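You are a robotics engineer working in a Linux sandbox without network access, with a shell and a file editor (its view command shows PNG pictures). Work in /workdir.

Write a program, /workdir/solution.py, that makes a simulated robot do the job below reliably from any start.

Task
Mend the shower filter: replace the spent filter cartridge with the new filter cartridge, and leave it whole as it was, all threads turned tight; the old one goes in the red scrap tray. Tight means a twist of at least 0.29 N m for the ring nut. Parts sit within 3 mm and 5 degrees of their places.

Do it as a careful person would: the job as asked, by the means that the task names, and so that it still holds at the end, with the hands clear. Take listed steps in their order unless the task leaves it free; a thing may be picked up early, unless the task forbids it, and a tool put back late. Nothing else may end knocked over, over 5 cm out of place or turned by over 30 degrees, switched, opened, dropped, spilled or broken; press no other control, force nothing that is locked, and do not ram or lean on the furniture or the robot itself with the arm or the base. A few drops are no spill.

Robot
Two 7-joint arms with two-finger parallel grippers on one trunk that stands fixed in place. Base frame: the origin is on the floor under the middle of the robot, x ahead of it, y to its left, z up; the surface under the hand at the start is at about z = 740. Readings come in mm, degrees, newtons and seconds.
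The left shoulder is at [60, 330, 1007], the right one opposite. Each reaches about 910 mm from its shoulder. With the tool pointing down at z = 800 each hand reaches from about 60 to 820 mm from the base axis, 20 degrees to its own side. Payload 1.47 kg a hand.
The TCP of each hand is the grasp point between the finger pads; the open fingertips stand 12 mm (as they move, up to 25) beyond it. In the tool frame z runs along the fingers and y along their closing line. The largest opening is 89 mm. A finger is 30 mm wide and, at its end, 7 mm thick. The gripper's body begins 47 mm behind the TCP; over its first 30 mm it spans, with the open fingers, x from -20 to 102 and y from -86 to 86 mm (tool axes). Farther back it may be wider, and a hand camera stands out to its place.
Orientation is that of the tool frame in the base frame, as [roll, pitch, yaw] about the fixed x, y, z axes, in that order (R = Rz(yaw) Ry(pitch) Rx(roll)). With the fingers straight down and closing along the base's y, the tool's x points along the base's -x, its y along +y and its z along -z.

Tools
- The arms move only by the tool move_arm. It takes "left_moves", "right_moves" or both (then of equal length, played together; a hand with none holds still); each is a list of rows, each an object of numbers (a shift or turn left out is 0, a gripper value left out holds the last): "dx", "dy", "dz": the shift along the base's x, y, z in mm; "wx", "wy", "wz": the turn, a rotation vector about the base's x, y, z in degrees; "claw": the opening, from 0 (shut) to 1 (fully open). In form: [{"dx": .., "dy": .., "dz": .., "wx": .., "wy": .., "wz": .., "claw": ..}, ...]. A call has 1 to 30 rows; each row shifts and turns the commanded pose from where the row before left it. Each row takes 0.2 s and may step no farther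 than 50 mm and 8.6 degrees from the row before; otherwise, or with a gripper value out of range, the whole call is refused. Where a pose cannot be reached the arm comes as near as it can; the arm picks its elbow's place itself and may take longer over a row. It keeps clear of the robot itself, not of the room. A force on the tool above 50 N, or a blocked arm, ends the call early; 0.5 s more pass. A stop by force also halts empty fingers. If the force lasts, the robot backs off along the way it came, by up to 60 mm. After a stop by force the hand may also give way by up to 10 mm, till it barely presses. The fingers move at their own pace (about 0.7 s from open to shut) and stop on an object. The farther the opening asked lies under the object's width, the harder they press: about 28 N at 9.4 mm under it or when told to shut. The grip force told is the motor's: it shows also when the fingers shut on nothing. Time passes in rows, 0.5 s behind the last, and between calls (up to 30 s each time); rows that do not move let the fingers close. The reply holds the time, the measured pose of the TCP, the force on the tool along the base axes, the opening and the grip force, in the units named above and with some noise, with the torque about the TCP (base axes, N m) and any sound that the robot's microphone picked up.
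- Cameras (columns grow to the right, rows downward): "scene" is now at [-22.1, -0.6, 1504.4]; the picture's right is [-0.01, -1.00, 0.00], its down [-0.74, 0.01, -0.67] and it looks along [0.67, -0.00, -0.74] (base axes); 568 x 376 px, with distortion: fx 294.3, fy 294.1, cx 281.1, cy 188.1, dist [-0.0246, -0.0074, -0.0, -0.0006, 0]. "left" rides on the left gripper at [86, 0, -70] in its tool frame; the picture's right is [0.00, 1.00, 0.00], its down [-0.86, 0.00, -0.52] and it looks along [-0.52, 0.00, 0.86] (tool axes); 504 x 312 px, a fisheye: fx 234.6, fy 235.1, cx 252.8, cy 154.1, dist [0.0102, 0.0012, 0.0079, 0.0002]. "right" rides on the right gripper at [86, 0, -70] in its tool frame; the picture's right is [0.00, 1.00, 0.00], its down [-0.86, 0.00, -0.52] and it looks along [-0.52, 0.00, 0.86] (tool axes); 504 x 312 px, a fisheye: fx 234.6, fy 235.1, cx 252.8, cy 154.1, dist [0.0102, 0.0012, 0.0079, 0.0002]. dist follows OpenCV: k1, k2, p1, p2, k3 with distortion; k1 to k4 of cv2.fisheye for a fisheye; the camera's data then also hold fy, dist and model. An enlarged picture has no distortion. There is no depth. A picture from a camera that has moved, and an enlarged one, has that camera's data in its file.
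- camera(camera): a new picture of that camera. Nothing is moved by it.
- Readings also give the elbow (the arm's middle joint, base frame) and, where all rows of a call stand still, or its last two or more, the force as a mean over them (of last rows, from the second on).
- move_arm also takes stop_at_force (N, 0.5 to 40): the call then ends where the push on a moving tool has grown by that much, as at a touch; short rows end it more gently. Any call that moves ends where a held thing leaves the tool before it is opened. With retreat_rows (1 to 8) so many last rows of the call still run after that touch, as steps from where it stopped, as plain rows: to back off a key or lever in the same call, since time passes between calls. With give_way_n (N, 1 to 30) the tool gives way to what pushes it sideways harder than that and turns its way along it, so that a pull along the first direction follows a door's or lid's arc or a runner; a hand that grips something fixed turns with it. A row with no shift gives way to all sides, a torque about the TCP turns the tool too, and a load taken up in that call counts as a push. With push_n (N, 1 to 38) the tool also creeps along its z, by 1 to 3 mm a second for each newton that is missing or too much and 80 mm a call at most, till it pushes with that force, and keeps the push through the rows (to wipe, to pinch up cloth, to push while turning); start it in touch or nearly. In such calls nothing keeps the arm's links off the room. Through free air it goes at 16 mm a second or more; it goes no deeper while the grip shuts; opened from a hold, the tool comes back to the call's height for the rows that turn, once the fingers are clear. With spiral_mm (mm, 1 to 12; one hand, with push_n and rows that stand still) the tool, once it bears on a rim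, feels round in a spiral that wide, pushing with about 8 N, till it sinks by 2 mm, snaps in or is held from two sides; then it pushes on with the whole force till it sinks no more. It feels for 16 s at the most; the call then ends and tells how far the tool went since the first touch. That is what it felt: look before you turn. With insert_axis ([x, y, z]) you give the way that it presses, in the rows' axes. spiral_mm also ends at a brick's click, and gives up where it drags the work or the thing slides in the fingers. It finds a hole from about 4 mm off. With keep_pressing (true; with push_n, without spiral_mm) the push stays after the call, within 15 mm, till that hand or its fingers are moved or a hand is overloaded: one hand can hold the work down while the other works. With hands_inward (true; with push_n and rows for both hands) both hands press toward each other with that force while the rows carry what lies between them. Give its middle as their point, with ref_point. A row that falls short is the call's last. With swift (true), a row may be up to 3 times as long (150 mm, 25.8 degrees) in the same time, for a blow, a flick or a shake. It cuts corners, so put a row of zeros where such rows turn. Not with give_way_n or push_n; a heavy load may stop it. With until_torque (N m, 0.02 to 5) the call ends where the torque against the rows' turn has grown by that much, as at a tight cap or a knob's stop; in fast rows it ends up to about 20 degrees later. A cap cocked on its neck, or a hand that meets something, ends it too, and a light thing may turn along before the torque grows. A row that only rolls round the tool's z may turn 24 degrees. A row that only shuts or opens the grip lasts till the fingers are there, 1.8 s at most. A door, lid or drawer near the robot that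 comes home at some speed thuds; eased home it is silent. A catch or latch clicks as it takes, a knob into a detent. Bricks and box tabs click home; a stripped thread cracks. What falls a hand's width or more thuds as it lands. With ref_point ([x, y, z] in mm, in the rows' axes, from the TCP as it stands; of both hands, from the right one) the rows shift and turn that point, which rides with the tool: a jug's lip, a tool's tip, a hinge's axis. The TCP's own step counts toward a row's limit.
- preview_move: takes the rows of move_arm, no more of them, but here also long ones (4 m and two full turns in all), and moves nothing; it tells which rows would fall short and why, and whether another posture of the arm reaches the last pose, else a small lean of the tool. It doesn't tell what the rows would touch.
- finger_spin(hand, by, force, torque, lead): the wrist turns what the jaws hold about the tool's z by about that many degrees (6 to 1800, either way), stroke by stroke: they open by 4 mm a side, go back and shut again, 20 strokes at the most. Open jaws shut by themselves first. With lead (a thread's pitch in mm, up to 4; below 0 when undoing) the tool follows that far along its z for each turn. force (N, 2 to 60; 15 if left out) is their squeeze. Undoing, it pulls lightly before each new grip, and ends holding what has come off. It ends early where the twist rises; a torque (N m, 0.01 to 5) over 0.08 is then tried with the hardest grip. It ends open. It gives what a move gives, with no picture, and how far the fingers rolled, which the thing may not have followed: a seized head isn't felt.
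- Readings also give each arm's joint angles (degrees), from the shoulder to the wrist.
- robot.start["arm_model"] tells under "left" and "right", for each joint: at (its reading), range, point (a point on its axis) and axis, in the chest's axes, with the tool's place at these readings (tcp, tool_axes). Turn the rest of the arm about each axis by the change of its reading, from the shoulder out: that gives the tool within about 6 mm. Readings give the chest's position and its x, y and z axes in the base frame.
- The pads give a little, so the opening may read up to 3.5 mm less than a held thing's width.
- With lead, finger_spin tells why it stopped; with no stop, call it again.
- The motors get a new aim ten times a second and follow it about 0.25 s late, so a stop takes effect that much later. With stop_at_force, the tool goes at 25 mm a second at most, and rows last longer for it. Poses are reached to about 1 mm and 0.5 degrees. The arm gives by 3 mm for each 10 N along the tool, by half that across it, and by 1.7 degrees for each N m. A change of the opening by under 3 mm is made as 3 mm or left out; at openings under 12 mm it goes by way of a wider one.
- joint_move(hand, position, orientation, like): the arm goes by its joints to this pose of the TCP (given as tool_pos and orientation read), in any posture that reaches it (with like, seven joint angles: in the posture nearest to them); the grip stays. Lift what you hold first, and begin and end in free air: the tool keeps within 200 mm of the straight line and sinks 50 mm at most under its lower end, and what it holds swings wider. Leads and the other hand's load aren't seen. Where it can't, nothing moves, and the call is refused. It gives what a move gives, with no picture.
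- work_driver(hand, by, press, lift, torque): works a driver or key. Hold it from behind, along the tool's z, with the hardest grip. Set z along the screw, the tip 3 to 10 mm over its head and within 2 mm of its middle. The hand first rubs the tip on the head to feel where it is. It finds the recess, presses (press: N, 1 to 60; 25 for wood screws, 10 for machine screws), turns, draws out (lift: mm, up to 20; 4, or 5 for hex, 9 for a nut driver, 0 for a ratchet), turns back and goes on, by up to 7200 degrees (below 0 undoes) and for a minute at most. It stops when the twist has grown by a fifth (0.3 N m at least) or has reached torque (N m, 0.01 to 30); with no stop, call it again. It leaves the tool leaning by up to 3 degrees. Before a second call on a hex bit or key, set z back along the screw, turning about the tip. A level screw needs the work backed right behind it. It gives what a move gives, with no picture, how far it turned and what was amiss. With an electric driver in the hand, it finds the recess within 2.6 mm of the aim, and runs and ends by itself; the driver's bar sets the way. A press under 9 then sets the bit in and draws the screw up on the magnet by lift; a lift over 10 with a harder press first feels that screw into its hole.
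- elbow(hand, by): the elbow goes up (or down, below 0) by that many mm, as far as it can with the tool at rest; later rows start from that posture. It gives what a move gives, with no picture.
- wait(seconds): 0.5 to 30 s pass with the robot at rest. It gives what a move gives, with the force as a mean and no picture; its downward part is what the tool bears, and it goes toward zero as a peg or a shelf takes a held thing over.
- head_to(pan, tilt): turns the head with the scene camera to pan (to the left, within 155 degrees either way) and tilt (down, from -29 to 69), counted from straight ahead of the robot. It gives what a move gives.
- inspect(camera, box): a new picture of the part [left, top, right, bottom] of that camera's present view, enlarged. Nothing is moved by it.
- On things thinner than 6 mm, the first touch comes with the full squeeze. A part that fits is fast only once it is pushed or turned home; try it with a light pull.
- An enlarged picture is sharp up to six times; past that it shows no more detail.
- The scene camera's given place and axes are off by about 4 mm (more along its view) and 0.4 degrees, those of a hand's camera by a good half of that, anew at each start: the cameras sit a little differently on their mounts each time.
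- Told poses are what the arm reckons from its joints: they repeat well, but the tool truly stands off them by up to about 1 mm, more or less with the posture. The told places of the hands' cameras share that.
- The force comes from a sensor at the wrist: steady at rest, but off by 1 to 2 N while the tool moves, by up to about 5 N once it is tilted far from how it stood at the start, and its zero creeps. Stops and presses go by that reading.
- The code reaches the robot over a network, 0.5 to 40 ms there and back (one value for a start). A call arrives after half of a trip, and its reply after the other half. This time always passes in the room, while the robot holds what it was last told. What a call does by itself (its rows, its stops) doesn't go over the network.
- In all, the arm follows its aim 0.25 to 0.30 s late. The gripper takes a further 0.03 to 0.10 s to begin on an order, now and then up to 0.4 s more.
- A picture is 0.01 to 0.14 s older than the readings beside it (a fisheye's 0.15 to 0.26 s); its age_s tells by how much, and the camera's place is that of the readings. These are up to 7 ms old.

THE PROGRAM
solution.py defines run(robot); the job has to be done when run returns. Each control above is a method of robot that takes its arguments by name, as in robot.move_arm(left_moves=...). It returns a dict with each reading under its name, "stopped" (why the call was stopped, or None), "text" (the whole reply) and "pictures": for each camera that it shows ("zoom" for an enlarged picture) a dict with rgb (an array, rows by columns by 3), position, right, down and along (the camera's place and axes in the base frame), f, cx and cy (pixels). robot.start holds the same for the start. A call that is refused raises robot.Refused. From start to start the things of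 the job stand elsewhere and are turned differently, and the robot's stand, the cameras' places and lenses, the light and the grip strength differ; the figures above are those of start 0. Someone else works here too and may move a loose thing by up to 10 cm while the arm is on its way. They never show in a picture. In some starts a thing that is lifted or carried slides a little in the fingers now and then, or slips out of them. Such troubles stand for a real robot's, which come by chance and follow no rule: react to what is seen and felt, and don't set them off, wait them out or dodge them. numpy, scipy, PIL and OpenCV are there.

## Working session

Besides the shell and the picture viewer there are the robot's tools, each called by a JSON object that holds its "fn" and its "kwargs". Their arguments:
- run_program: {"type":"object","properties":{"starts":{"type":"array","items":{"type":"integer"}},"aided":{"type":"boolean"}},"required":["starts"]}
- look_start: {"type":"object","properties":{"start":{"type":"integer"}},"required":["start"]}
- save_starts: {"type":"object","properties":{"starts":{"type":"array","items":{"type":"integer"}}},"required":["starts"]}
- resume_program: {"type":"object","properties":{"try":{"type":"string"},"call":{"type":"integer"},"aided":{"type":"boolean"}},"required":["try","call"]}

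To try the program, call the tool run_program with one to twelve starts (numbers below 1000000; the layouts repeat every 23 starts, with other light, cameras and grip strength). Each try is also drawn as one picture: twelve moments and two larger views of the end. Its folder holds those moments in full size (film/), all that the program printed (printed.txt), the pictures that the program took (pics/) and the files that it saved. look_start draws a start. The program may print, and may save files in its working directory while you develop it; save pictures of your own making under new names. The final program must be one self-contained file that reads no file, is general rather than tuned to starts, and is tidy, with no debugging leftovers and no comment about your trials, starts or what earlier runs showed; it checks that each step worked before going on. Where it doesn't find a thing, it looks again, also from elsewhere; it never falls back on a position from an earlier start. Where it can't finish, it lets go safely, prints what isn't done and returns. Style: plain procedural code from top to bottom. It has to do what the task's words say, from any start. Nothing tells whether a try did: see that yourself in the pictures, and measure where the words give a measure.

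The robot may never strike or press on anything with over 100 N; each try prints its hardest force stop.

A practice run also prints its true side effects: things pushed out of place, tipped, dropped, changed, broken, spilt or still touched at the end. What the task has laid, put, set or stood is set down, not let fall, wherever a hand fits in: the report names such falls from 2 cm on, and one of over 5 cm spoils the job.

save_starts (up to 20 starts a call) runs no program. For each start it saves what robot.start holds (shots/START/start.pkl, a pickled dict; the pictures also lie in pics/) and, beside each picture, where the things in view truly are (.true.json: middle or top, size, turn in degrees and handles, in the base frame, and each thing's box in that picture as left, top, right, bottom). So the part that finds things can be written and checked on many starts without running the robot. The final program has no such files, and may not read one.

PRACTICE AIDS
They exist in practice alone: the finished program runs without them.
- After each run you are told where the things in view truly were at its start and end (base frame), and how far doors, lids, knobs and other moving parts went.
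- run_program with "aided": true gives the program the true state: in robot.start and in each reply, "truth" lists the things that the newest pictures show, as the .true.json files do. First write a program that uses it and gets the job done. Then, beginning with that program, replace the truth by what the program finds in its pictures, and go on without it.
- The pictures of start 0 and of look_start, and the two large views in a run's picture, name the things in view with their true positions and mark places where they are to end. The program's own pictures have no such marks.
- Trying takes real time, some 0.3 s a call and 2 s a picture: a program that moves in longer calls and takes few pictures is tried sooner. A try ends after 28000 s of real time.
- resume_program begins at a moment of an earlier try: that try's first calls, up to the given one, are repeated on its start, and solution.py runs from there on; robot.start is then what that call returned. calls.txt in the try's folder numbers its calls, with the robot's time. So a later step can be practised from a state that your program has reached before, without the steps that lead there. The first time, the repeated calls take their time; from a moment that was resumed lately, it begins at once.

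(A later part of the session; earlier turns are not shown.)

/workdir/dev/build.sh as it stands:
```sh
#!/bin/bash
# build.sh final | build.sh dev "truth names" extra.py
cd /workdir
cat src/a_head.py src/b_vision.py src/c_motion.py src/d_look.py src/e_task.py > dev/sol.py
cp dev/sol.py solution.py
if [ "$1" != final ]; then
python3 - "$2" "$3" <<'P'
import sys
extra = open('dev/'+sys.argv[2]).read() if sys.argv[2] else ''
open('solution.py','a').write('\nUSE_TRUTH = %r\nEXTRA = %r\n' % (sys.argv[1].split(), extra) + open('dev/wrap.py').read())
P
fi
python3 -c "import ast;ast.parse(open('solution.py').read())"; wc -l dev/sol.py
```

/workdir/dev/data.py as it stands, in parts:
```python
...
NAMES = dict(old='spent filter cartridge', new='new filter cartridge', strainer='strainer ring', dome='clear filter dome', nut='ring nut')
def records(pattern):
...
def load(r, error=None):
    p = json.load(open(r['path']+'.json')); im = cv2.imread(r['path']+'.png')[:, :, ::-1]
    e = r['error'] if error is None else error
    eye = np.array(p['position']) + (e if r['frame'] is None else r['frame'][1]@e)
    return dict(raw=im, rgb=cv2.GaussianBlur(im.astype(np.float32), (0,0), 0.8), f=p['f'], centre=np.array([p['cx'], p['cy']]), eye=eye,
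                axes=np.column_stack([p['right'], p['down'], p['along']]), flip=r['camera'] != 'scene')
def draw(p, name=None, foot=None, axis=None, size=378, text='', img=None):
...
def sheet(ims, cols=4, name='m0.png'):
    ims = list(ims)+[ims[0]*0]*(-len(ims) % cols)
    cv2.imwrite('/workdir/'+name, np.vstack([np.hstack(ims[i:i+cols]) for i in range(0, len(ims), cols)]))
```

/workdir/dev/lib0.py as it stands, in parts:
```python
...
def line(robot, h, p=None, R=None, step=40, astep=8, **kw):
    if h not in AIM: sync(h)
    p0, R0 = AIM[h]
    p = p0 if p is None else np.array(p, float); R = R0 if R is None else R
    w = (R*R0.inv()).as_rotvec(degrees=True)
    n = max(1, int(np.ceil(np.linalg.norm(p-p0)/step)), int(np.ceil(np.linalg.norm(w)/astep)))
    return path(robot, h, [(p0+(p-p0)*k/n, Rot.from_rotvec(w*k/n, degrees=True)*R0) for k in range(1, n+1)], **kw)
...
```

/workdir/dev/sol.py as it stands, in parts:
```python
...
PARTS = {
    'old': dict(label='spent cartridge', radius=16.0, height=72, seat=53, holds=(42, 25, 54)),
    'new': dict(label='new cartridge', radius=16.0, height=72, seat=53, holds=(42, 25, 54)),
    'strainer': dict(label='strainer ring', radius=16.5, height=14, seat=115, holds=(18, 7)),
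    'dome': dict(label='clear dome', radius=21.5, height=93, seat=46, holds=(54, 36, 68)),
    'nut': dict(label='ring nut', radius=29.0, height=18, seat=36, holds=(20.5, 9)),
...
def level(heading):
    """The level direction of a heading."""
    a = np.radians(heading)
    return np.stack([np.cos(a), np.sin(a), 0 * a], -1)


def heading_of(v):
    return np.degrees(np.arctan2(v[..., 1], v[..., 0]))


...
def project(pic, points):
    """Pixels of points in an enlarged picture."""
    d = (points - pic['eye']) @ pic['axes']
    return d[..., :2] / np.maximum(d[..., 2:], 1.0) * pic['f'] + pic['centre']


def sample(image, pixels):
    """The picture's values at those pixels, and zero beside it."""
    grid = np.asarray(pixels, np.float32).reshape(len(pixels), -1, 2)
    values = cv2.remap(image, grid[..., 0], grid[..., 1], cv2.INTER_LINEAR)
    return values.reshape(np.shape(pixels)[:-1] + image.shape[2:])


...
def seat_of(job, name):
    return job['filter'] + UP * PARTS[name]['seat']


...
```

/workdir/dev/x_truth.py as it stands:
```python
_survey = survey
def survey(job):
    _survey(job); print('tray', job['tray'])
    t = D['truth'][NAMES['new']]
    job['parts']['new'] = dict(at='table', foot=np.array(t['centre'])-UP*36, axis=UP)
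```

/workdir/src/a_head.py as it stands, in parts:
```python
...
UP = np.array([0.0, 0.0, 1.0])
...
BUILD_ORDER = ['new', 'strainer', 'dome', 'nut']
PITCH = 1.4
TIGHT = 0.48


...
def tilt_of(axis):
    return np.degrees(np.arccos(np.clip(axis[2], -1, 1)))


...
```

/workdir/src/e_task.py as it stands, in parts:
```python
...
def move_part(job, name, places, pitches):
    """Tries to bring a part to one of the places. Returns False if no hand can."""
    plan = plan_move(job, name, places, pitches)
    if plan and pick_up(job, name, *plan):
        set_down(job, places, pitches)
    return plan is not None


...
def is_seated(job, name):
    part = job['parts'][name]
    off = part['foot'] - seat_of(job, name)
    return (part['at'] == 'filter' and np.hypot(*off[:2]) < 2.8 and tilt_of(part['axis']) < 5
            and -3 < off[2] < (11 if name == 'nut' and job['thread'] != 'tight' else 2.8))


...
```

```bash
cd /workdir; sed -n '/pick_up.*strainer/,$p' runs/017_start3/log.txt | sed 's/ \[[^]]*\] tilt\(.*\)moved.*| true/\1 true/' | cut -c1-170 | head -120
```

```text
pick_up t=433 strainer right [650.  -96.7 886.4 -21.9  35. ] twist 44 hold 18
   #20 r strainer seen 0.93 0.4  true [658.0, -100.0, 862.0] tilt 0 err [0.  0.4 0. ]
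   #21 r strainer seen 0.73 3.8  true [658.0, -100.0, 862.0] tilt 0 err [ 0.9 -0.2 -0.8]
   #22 r strainer seen 0.47 3.4  true [658.0, -100.0, 890.0] tilt 0 err [ 0.3 -0.9 -0.6]
   #23 r strainer seen 0.70 0.3  true [430.0, 140.0, 765.0] tilt 0 err [-0.4  0.5 -0.1]
lower t=452 [421.6 138.7 771.8   8.8  34.9] twist 44 now [420.7 138.8 789.3   9.   34.8] held [11.3  0.  30.9]
let_go t=455 [422.  139.3 771.7   8.9  34.8]
   #24 r strainer seen 0.98 0.9  true [431.0, 141.0, 747.0] tilt 0 err [-0.4 -0.1 -0. ]
pick_up t=458 old left [ 649.5 -100.9  846.9    7.3   35. ] twist 43 hold 42
   #25 l old seen 0.84 2.8  true [658.0, -100.0, 829.0] tilt 0 err [-1.8 -0.2  0.1]
   #26 l old seen 0.52 1.3  true [658.0, -100.0, 829.0] tilt 0 err [-0.9  0.5  0. ]
   #27 l old seen 0.45 1.4  true [658.0, -100.0, 858.0] tilt 0 err [ 0.7 -0.5  0.4]
   #28 l old seen 0.38 5.8  true [697.0, 162.0, 794.0] tilt 1 err [0.  3.7 0.6]
lower t=487 [688.5 158.  798.7  28.2  35. ] twist 44 now [688.5 158.1 812.6  27.8  35. ] held [24.4 -0.  49.7]
let_go t=490 [688.5 157.8 798.7  28.4  35. ]
   #29 l old seen 0.52 4.3  true [696.0, 162.0, 780.0] tilt 0 err [ 1.   0.9 -0.2]
pick_up t=493 new right [ 687.3 -253.   793.9  -36.5   35. ] twist 44 hold 42
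   #30 r new seen 0.83 1.4  true [694.0, -258.0, 776.0] tilt 0 err [-0.6  0.5  0.4]
   #31 r new seen 0.52 2.4  true [694.0, -258.0, 776.0] tilt 0 err [ 0.5 -0.1 -0.6]
   #32 r new seen 0.46 3.3  true [693.0, -258.0, 793.0] tilt 0 err [0.3 0.5 0.3]
   #33 r new seen 0.40 3.3  true [658.0, -100.0, 859.0] tilt 0 err [-0.3 -1.   0.4]
lower t=520 [650.3 -96.8 847.4 -21.9  35. ] twist 43 now [650.9 -97.1 877.5 -21.7  34.9] held [24.6 -0.  49.2]
let_go t=524 [650.8 -96.4 847.5 -21.7  35.4]
   #34 r new seen 0.77 1.7  true [658.0, -100.0, 829.0] tilt 0 err [-0.4  0.7  0.2]
pick_up t=528 strainer right [422.1 139.3 771.3   8.8  35. ] twist 44 hold 18
   #35 r strainer seen 0.93 0.7  true [431.0, 141.0, 747.0] tilt 0 err [-0.4 -0.4 -0.4]
   #36 r strainer seen 0.92 0.5  true [431.0, 141.0, 747.0] tilt 0 err [-0.4 -0.6  0.1]
   #37 r strainer seen 0.68 0.3  true [430.0, 141.0, 765.0] tilt 0 err [ 0.2 -0.4  0.2]
   #38 r strainer seen 0.57 4.7  true [659.0, -99.0, 891.0] tilt 0 err [-1.  -0.2 -1.3]
lower t=552 [650.1 -96.7 886.3 -21.9  35.1] twist 44 now [650.2 -97.  914.2 -21.7  35.1] held [11.2  0.  30.4]
let_go t=556 [650.4 -96.5 886.1 -21.9  35.1]
   #39 r strainer seen 1.00 0.2  true [658.0, -100.0, 862.0] tilt 0 err [-0.1  0.1 -0.1]
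pick_up t=558 dome right [ 482.8 -158.1  804.6  -21.5   35. ] twist 44 hold 54
   #40 r dome seen 0.75 1.2  true [490.0, -161.0, 786.0] tilt 0 err [ 1.6 -0.5 -1.4]
   #41 r dome seen 0.80 1.5  true [490.0, -161.0, 786.0] tilt 0 err [ 1.3 -0.9  1.9]
   #42 r dome seen 0.82 0.8  true [489.0, -161.0, 804.0] tilt 0 err [ 2.5 -1.1  1.4]
   #43 r dome seen 0.75 1.5  true [659.0, -100.0, 934.0] tilt 0 err [ 2.5 -1.5  0.9]
lower t=576 [650.9 -97.4 850.5 -21.9  35.2] twist 43 now [651.5 -96.8 952.1 -21.9  35.2] held [31.3  0.3 56.9]
let_go t=588 [651.8 -97.5 851.1 -21.8  35.2]
   #44 r dome seen 0.52 2.4  true [659.0, -100.0, 832.0] tilt 0 err [-0.9 -0.7  4.2]
pick_up t=591 nut right [522.5  21.9 769.   -6.3  45. ] twist 44 hold 20.5
   #45 r nut seen 0.49 2.7  true [531.0, 21.0, 749.0] tilt 0 err [-0.1  0.3  1.1]
   #46 r nut seen 0.69 2.2  true [531.0, 21.0, 749.0] tilt 0 err [ 1.   0.1 -0.9]
   #47 r nut seen 0.73 0.8  true [531.0, 21.0, 767.0] tilt 0 err [ 1.2  0.1 -0.3]
   #48 r nut seen 0.81 0.4  true [657.0, -100.0, 905.0] tilt 0 err [-0.1  0.4  0.2]
lower t=611 [654.2 -92.3 804.5 -61.9  45.2] twist 84 now [654.4 -92.  924.8 -61.7  45.3] held [14.4 -0.4 26. ]
   #49 r nut seen 0.68 0.5  true [658.0, -98.0, 907.0] tilt 0 err [-0.   0.3 -0.2]
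lower t=631 [654.7 -93.9 803.2 -61.9  45.1] twist 84 now [654.7 -94.1 925.1 -61.8  45.1] held [14.6 -0.1 23.9]
   #50 r nut seen 0.78 1.8  true [658.0, -100.0, 905.0] tilt 1 err [ 0.3 -3.2 -0.3]
lower t=651 [656.2 -93.9 803.2 -61.9  45.1] twist 84 now [655.8 -93.6 923.2 -62.1  44.8] held [14.6 -0.1 23.9]
   #51 r nut seen 0.77 1.5  true [659.0, -99.0, 905.0] tilt 1 err [ 0.8 -3.5 -0.1]
lower t=663 [653.2 -93.9 803.2 -61.9  45.1] twist 84 now [653.9 -94.1 923.9 -62.1  45.2] held [14.6 -0.1 23.9]
   #52 r nut seen 0.80 0.8  true [656.0, -100.0, 905.0] tilt 1 err [-0.1  0.6  0.1]
lower t=674 [654.7 -92.4 803.2 -61.9  45.1] twist 84 now [655.2 -92.  923.4 -62.1  45.2] held [14.6 -0.1 23.9]
   #53 r nut seen 0.79 0.9  true [658.0, -98.0, 905.0] tilt 1 err [-0.3  0.3  0. ]
lower t=686 [654.7 -95.4 803.2 -61.9  45.1] twist 83 now [654.7 -95.4 923.4 -62.1  45.2] held [14.6 -0.1 23.9]
Traceback (most recent call last):
  File "solution.py", line 1022, in run
    try: _run(Spy(robot))
         ~~~~^^^^^^^^^^^^
  File "solution.py", line 941, in run
    if not next_step(job):
           ~~~~~~~~~^^^^^
  File "solution.py", line 923, in next_step
    if tilt_of(parts[name]['axis']) > 10 or not move_part(job, name, [(seat_of(job, name), 0)], [0]):
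                                                ~~~~~~~~~^^^^^^^^^^^^^^^^^^^^^^^^^^^^^^^^^^^^^^^^^^^
  File "solution.py", line 759, in move_part
    set_down(job, places, pitches)
    ~~~~~~~~^^^^^^^^^^^^^^^^^^^^^^
  File "solution.py", line 752, in set_down
    raise RuntimeError(f"the {held['label']} did not go down")
RuntimeError: the ring nut did not go down
```

```bash
cd /workdir; python3 - <<'E'
p='src/e_task.py'; s=open(p).read()
s=s.replace('''        if tilt_of(parts[name]['axis']) > 10 or not move_part(job, name, [(seat_of(job, name), 0)], [0]):''','''        place = seat_of(job, name) + UP * THREAD_LENGTH * (name == 'nut')
        if tilt_of(parts[name]['axis']) > 10 or not move_part(job, name, [(place, 0)], [0]):''')
s=s.replace("(11 if name == 'nut' and job['thread'] != 'tight' else 2.8)","2.8 + THREAD_LENGTH * (name == 'nut' and job['thread'] != 'tight')")
open(p,'w').write(s)
p='src/a_head.py'; s=open(p).read()
s=s.replace("PITCH = 1.4\n","PITCH = 1.4\nTHREAD_LENGTH = 8.5\n")
open(p,'w').write(s)
E
dev/build.sh dev "old new dome nut strainer" x_truth.py; cd dev; python3 - <<'E'
from data import *
R = {r['n']: r for r in records('017*')}
sheet([draw(load(R[n]), R[n]['name'], *R[n]['out'], text=str(n), size=504) for n in (22,25,28,30,33,34)], 3)
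sheet([draw(load(R[n]), R[n]['name'], *R[n]['out'], text=str(n), size=504) for n in (40,43,44,45,46,48)], 3, 'm1.png')
E
```

```text
946 dev/sol.py
```

View /workdir/m0.png

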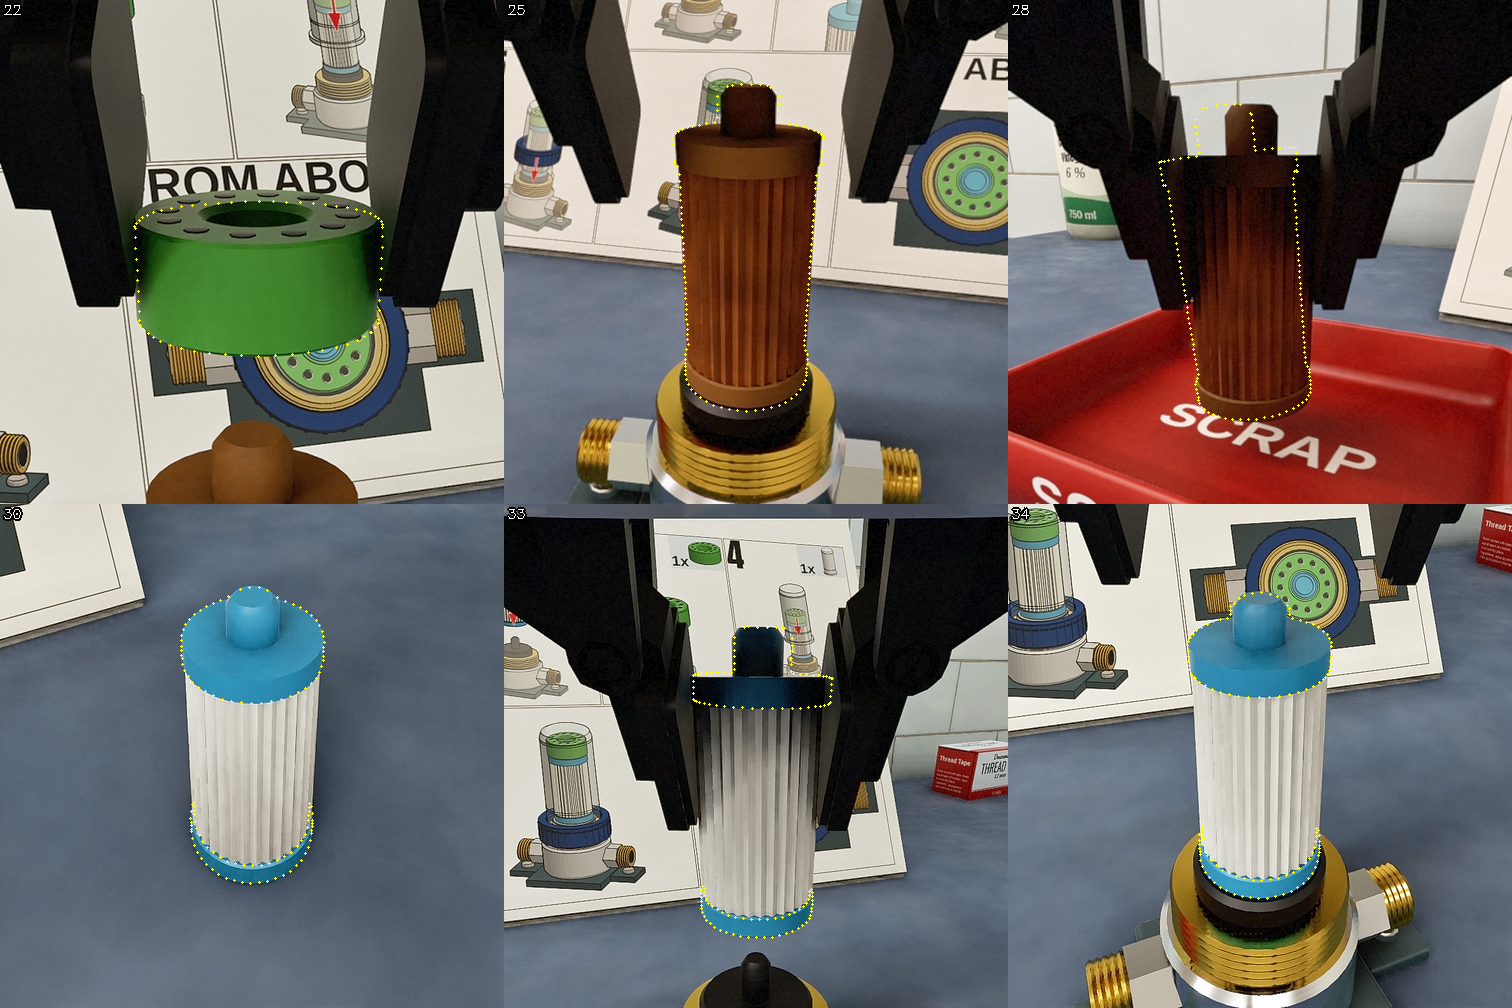

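View /workdir/m1.png

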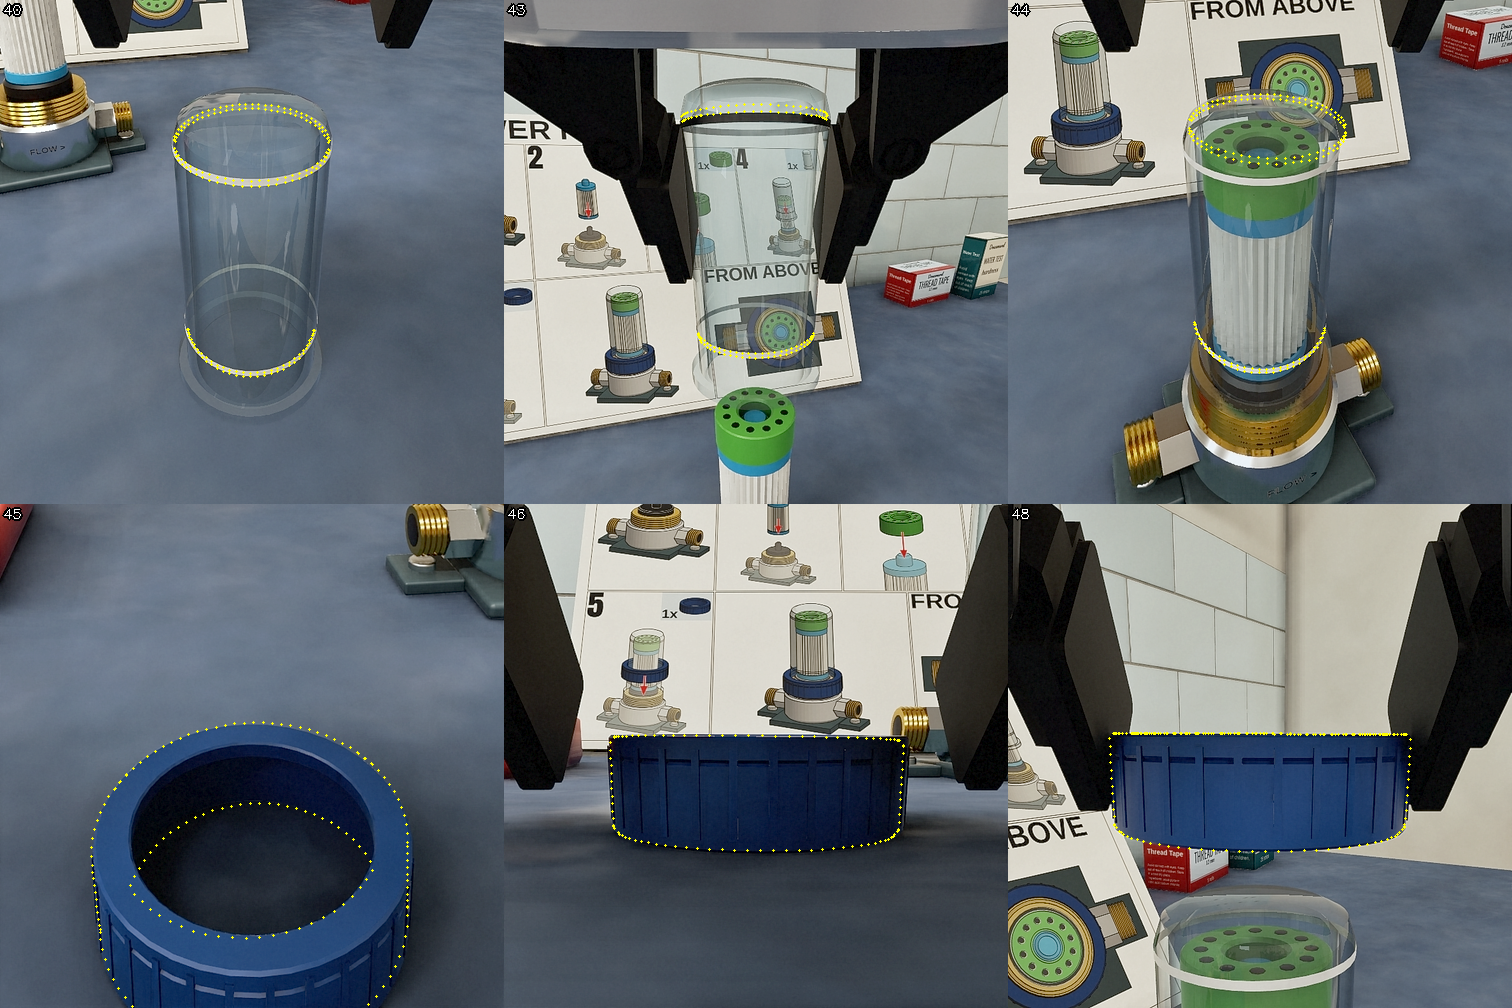

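{"fn": "run_program", "kwargs": {"starts": [0,2,5,7,9,15], "aided": true}}

```text
start 0: the program ran to its end; ended at 1126 s after 644 calls; force stops 0; side effects: none; picture: runs/018_start0/film.png
truly, at the start (base frame, mm): new filter cartridge middle [541.0, -120.0, 776.0], turned -98.0 degrees; strainer ring middle [658.0, -100.0, 862.0], turned -90.0 degrees; clear filter dome middle [658.0, -100.0, 832.0], turned -90.0 degrees; ring nut middle [658.0, -100.0, 785.0], turned -90.0 degrees; spent filter cartridge middle [658.0, -100.0, 829.0], turned -90.0 degrees; scrap top [698.0, 160.0, 744.0], turned -90.0 degrees
truly, at the end (base frame, mm): new filter cartridge middle [659.0, -100.0, 829.0], turned -101.0 degrees; strainer ring middle [659.0, -100.0, 862.0], turned -91.0 degrees; clear filter dome middle [658.0, -100.0, 832.0], turned -84.0 degrees; ring nut middle [658.0, -100.0, 785.0], turned -95.0 degrees; spent filter cartridge middle [696.0, 161.0, 780.0], turned -75.0 degrees; scrap top [698.0, 160.0, 744.0], turned -90.0 degrees
END t=1126 cpu=5 setbacks=0

start 2: the program ran to its end; ended at 606 s after 381 calls; force stops 0; side effects: none; picture: runs/018_start2/film.png
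truly, at the start (base frame, mm): new filter cartridge middle [683.0, -28.0, 776.0], turned -20.0 degrees; strainer ring middle [708.0, 100.0, 862.0], turned -90.0 degrees; clear filter dome middle [708.0, 100.0, 832.0], turned -90.0 degrees; ring nut middle [708.0, 100.0, 785.0], turned -90.0 degrees; spent filter cartridge middle [708.0, 100.0, 829.0], turned -90.0 degrees; scrap top [748.0, 360.0, 744.0], turned -90.0 degrees
truly, at the end (base frame, mm): new filter cartridge middle [708.0, 100.0, 829.0], turned -9.0 degrees; strainer ring middle [604.0, -66.0, 747.0], turned -90.0 degrees; clear filter dome middle [511.0, 180.0, 786.0], turned -89.0 degrees; ring nut middle [551.0, 20.0, 749.0], turned -100.0 degrees; spent filter cartridge middle [759.0, 363.0, 780.0], turned -58.0 degrees; scrap top [748.0, 360.0, 744.0], turned -90.0 degrees; shower filter leaflet middle [993.0, 117.0, 873.0], turned -97.0 degrees; red scrap tray middle [748.0, 360.0, 752.0], turned -90.0 degrees
EXC RuntimeError('the strainer ring slipped out of the fingers')
END t=606 cpu=3 setbacks=0

start 5: the program ran to its end; ended at 457 s after 265 calls; force stops 0; side effects: none; picture: runs/018_start5/film.png
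truly, at the start (base frame, mm): new filter cartridge middle [619.0, -207.0, 776.0], turned -156.0 degrees; strainer ring middle [658.0, 0.0, 862.0], turned -90.0 degrees; clear filter dome middle [658.0, 0.0, 832.0], turned -90.0 degrees; ring nut middle [658.0, 0.0, 785.0], turned -90.0 degrees; spent filter cartridge middle [658.0, 0.0, 829.0], turned -90.0 degrees; scrap top [698.0, 260.0, 744.0], turned -90.0 degrees; red scrap tray middle [698.0, 260.0, 752.0], turned -90.0 degrees
truly, at the end (base frame, mm): new filter cartridge middle [619.0, -207.0, 776.0], turned -156.0 degrees; strainer ring middle [451.0, -195.0, 747.0], turned -129.0 degrees; clear filter dome middle [491.0, -59.0, 786.0], turned -86.0 degrees; ring nut middle [530.0, 121.0, 749.0], turned -99.0 degrees; spent filter cartridge middle [658.0, 0.0, 829.0], turned -90.0 degrees; scrap top [698.0, 260.0, 744.0], turned -90.0 degrees; shower filter leaflet middle [827.0, -54.0, 873.0], turned -84.0 degrees
EXC RuntimeError('the strainer ring slipped out of the fingers')
END t=457 cpu=2 setbacks=0

start 7: the program ran to its end; ended at 1173 s after 693 calls; force stops 0; side effects: none; picture: runs/018_start7/film.png
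truly, at the start (base frame, mm): new filter cartridge middle [820.0, -86.0, 776.0], turned -18.0 degrees; strainer ring middle [708.0, -150.0, 862.0], turned -90.0 degrees; clear filter dome middle [708.0, -150.0, 832.0], turned -90.0 degrees; ring nut middle [708.0, -150.0, 785.0], turned -90.0 degrees; spent filter cartridge middle [708.0, -150.0, 829.0], turned -90.0 degrees; scrap top [748.0, 110.0, 744.0], turned -90.0 degrees
truly, at the end (base frame, mm): new filter cartridge middle [709.0, -150.0, 829.0], turned -30.0 degrees; strainer ring middle [709.0, -149.0, 862.0], turned -90.0 degrees; clear filter dome middle [708.0, -150.0, 832.0], turned -90.0 degrees; ring nut middle [708.0, -150.0, 785.0], turned 7.0 degrees; spent filter cartridge middle [762.0, 105.0, 780.0], turned -64.0 degrees; scrap top [748.0, 110.0, 744.0], turned -90.0 degrees
END t=1173 cpu=5 setbacks=0

start 9: the program ran to its end; ended at 465 s after 293 calls; force stops 0; side effects: sf ring is still touched; picture: runs/018_start9/film.png
truly, at the start (base frame, mm): new filter cartridge middle [687.0, 209.0, 776.0], turned -121.0 degrees; strainer ring middle [708.0, 100.0, 862.0], turned -90.0 degrees; clear filter dome middle [708.0, 100.0, 832.0], turned -90.0 degrees; ring nut middle [708.0, 100.0, 785.0], turned -90.0 degrees; spent filter cartridge middle [708.0, 100.0, 829.0], turned -90.0 degrees; scrap top [748.0, 360.0, 744.0], turned -90.0 degrees
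truly, at the end (base frame, mm): new filter cartridge middle [687.0, 209.0, 776.0], turned -121.0 degrees; strainer ring middle [708.0, 100.0, 862.0], turned -90.0 degrees; clear filter dome middle [549.0, 19.0, 788.0], turned -125.0 degrees; ring nut middle [550.0, 19.0, 771.0], turned -102.0 degrees; spent filter cartridge middle [708.0, 100.0, 829.0], turned -90.0 degrees; scrap top [748.0, 360.0, 744.0], turned -90.0 degrees; red scrap tray middle [748.0, 360.0, 752.0], turned -90.0 degrees; shower filter leaflet middle [947.0, 159.0, 873.0], turned -98.0 degrees
EXC RuntimeError('the ring nut did not go down')
END t=465 cpu=1 setbacks=0

start 15: the program ran to its end; ended at 1175 s after 664 calls; force stops 0; side effects: none; picture: runs/018_start15/film.png
truly, at the start (base frame, mm): new filter cartridge middle [537.0, 53.0, 776.0], turned -108.0 degrees; strainer ring middle [658.0, 0.0, 862.0], turned -90.0 degrees; clear filter dome middle [658.0, 0.0, 832.0], turned -90.0 degrees; ring nut middle [658.0, 0.0, 785.0], turned -90.0 degrees; spent filter cartridge middle [658.0, 0.0, 829.0], turned -90.0 degrees; scrap top [698.0, 260.0, 744.0], turned -90.0 degrees
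truly, at the end (base frame, mm): new filter cartridge middle [658.0, -1.0, 829.0], turned -107.0 degrees; strainer ring middle [659.0, -1.0, 862.0], turned -91.0 degrees; clear filter dome middle [658.0, -1.0, 832.0], turned -88.0 degrees; ring nut middle [658.0, 0.0, 785.0], turned -100.0 degrees; spent filter cartridge middle [696.0, 266.0, 780.0], turned -66.0 degrees; scrap top [698.0, 260.0, 744.0], turned -90.0 degrees
END t=1175 cpu=5 setbacks=0
```

```bash
cd /workdir; grep -v JOINTS runs/018_start9/log.txt | sed -n '6,22p' | cut -c1-200; cd dev; python3 - <<'E'
from data import *
R = [r for r in records('018_start9') if r.get('name')=='nut']
for r in R[:3]: print([(k[:10], v['centre'], v['tilt']) for k, v in r['truth'].items() if 'dome' in k or 'nut' in k])
S = [r for r in records('017*') if r['n'] in (49,50,51)]
for r in S[:3]: print([(k[:10], v['centre'], v['tilt']) for k, v in r['truth'].items() if 'dome' in k or 'nut' in k])
sheet([draw(load(r), text=str(r['n']), size=378) for r in R[:2]+S[:2]], 4)
E
```

```text
   #7 l strainer seen 0.93 [708.1 100.8 858.1] tilt 0.0 moved [-1.  -0.   1.4] | true [708.0, 100.0, 862.0] tilt 0 err [0.1 0.8 3.1]
   #8 l strainer seen 0.97 [708.6 100.6 857.8] tilt 0.0 moved [ 0.5 -0.2 -0.4] | true [708.0, 100.0, 862.0] tilt 0 err [0.6 0.6 2.8]
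filter [708.1  99.9 740.5] errors [ 1.9 -0.5  1.4] [-0.5  1.  -2.4]
tray [747.  363.  744.5]
unscrew t=45 left 3 63
   #11 l nut seen 0.82 [707.6  97.4 897.1] tilt 0.6 moved [-0.7 -2.9 -0.7] | true [707.0, 98.0, 906.0] tilt 1 err [ 0.5 -0.5  0.1]
   #12 l nut seen 0.45 [565.6  23.4 775.3] tilt 10.0 moved [10.   4.2  3.7] | true [559.0, 20.0, 787.0] tilt 14 err [ 5.1  3.  -2.9]
lower t=427 [540.1  17.  763.8  20.7  44.8] twist 54 now [539.   16.  800.4  20.7  44.7] held [ 9.1 -0.7 23.8]
   #13 l nut seen 0.53 [562.5  21.1 772.3] tilt 6.5 moved [ 9.4  3.8 -3.8] | true [553.0, 18.0, 786.0] tilt 14 err [ 8.5  3.1 -4.8]
lower t=434 [540.   16.4 762.9  20.7  44.8] twist 54 now [534.6  21.6 784.2  20.5  43.8] held [ 8.2 -0.2 23.4]
   #14 l nut seen 0.50 [561.1  23.5 757.7] tilt 6.3 moved [11.   3.9 -4.1] | true [550.0, 20.0, 772.0] tilt 14 err [10.1  3.3 -5.3]
lower t=441 [541.6  16.1 761.7  20.7  44.8] twist 54 now [541.7  15.4 784.2  20.6  44.5] held [ 7.4  0.2 22.6]
   #15 l nut seen 0.49 [562.7  22.8 757.1] tilt 6.3 moved [11.9  3.2 -5.3] | true [551.0, 19.0, 771.0] tilt 14 err [10.7  3.7 -4.9]
lower t=448 [538.6  16.1 761.7  20.7  44.8] twist 54 now [538.8  16.3 783.5  20.7  44.7] held [ 7.4  0.2 22.6]
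   #16 l nut seen 0.51 [560.7  23.2 757.6] tilt 7.3 moved [12.4  3.3 -5.1] | true [548.0, 19.0, 771.0] tilt 14 err [11.6  4.  -4.4]
lower t=454 [540.3  18.4 762.5  20.7  44.8] twist 54 now [540.   19.1 784.1  20.4  45. ] held [ 8.3 -0.5 22.8]
   #17 l nut seen 0.47 [561.9  25.3 757.3] tilt 6.5 moved [12.   3.8 -4.5] | true [550.0, 22.0, 771.0] tilt 14 err [10.9  3.1 -4.8]
[('clear filt', [708.0, 99.0, 943.0], 0), ('ring nut', [707.0, 98.0, 906.0], 1)]
[('clear filt', [557.0, 20.0, 787.0], 0), ('ring nut', [559.0, 20.0, 787.0], 14)]
[('clear filt', [551.0, 18.0, 786.0], 0), ('ring nut', [553.0, 18.0, 786.0], 14)]
[('clear filt', [657.0, -99.0, 832.0], 0), ('ring nut', [658.0, -98.0, 907.0], 0)]
[('clear filt', [657.0, -100.0, 832.0], 0), ('ring nut', [658.0, -100.0, 905.0], 1)]
[('clear filt', [656.0, -100.0, 868.0], 2), ('ring nut', [659.0, -99.0, 905.0], 1)]
```

View /workdir/m0.png

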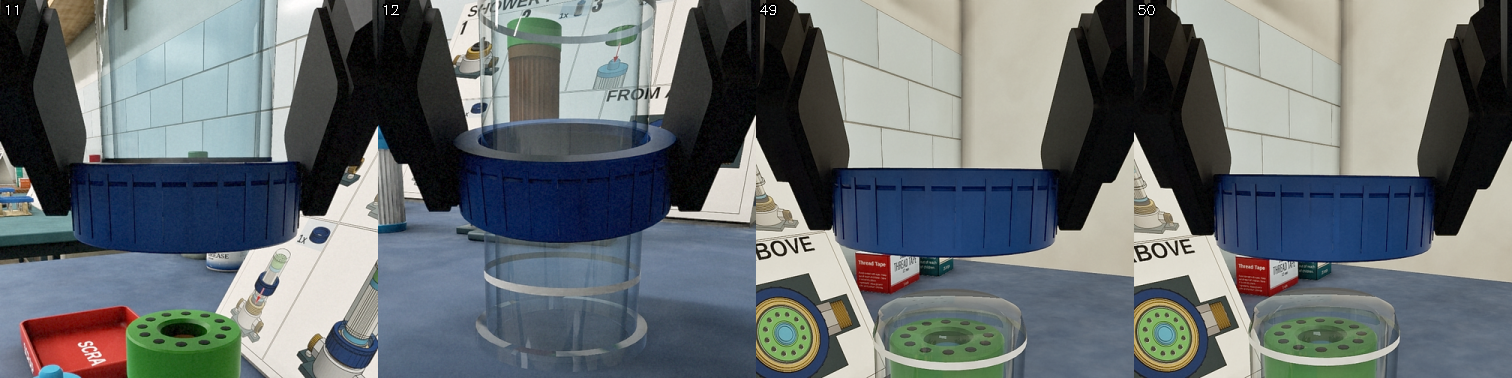

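```bash
cd /workdir/dev; cat >> data.py <<'E'
def true_pose(r, name):
    t = r['truth'].get(NAMES[name])
    if not t: return None
    if t['tilt'] <= 1: a = UP
    else: return None
    return np.array(t['centre'])-a*PARTS[name]['height']/2, a
E
python3 - <<'E'
from data import *
R = records('01[78]*')
cols = dict(old=(0,110,200), new=(255,255,0), strainer=(0,200,0), nut=(255,0,0), table=(160,120,120), tray=(0,0,255), white=(0,0,0), brass=(0,220,255))
P = {k: [] for k in cols}; tab = {}
def front(p, foot, rad, zs, arc=50):
    h = heading_of(p['eye']-foot)
    return np.array([foot+rad*level(h+a)+UP*z for a in np.linspace(-arc,arc,7) for z in zs])
for r in R:
    p = load(r); n = r.get('name'); key = (r['run'], r['camera'])
    def add(k, pts):
        c = sample(p['rgb'], project(p, pts)[None])[0]; c = c[c.sum(1) > 8]
        P[k] += [(key, x) for x in c]
    if r['camera'] == 'scene' :
        g = np.array([(x,y,740) for x in range(450,560,25) for y in range(-200,201,50)], float); add('table', g)
        t = r['truth'].get('scrap')
        if t: add('tray', np.array([np.array(t['top'])+[x,y,0] for x in (20,35) for y in (-45,-20,0,20,45)]))
    elif n and true_pose(r, n):
        f, _ = true_pose(r, n)
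        if n == 'old': add('old', front(p, f, 15.5, (3,20,35,50,59)))
        if n == 'old' and f[2] < 770: add('tray', np.array([[f[0],f[1],744]+45*level(float(a)) for a in heading_of(f-p['eye'])+np.array([-70,-60,60,70])]))
        if n == 'old' and abs(f[2]-793) < 1: add('brass', front(p, f, 24.5, (-9,-12,-15)))
        if n == 'new': add('new', front(p, f, 16, (2,59))); add('white', front(p, f, 15, (15,30)))
        if n == 'strainer': add('strainer', front(p, f, 16.5, (3,6)))
        if n == 'nut': add('nut', front(p, f, 29, (4,8,16)))
        if n in ('strainer','new','nut','dome') and f[2] < 742: add('table', np.array([f+(PARTS[n]['radius']+d)*level(float(a)) for d in (6,14) for a in heading_of(f-p['eye'])+np.array([-120,-90,90,120,180])]))
for k, c in P['table']: tab.setdefault(k, []).append(c)
tab = {k: np.median(v,0) for k, v in tab.items()}
for k, v in sorted(tab.items()): print(k, v, np.round(v/v[1],2))
ims = []
for mode in (0,1):
    im = np.full((750,750,3),255,np.uint8)
    for v in np.arange(-2,2.1,.5):
        x = int(375+v*170); cv2.line(im,(x,0),(x,750),(220,220,220)); cv2.line(im,(0,x),(750,x),(220,220,220)); cv2.putText(im,'%.1f'%v,(x,745),0,.4,(0,0,0)); cv2.putText(im,'%.1f'%-v,(0,x),0,.4,(0,0,0))
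    for k in cols:
        for key, c in P[k]:
            if mode == 0: c = c+4; x, y = np.log(c[0]/c[1]), np.log(c[2]/c[1])
            else: c = c+4; x, y = np.log(c[2]/c[1])*1.5, (np.log(c.max())-4)*1.3
            cv2.circle(im,(int(375+x*170),int(375-y*170)),1,cols[k],-1)
    ims.append(im)
cv2.imwrite('../m0.png', np.hstack(ims))
E
```

```text
('017_start3', 'right') [40.42 49.46 60.62] [0.82 1.   1.23]
('017_start3', 'scene') [ 78.98  91.8  108.54] [0.86 1.   1.18]
('018_start0', 'right') [41.53 51.09 63.84] [0.81 1.   1.25]
('018_start0', 'scene') [ 80.7   95.94 119.3 ] [0.84 1.   1.24]
('018_start15', 'left') [36.83 53.84 82.08] [0.68 1.   1.52]
('018_start15', 'scene') [ 70.4   86.97 116.93] [0.81 1.   1.34]
('018_start2', 'left') [45.99 58.64 73.77] [0.78 1.   1.26]
('018_start2', 'scene') [ 76.93  93.03 114.07] [0.83 1.   1.23]
('018_start5', 'right') [40.05 55.23 78.92] [0.73 1.   1.43]
('018_start5', 'scene') [ 67.17  86.25 114.66] [0.78 1.   1.33]
('018_start7', 'right') [35.85 45.78 63.7 ] [0.78 1.   1.39]
('018_start7', 'scene') [ 65.46  81.58 107.75] [0.8  1.   1.32]
('018_start9', 'scene') [ 73.56  96.39 122.86] [0.76 1.   1.27]
```

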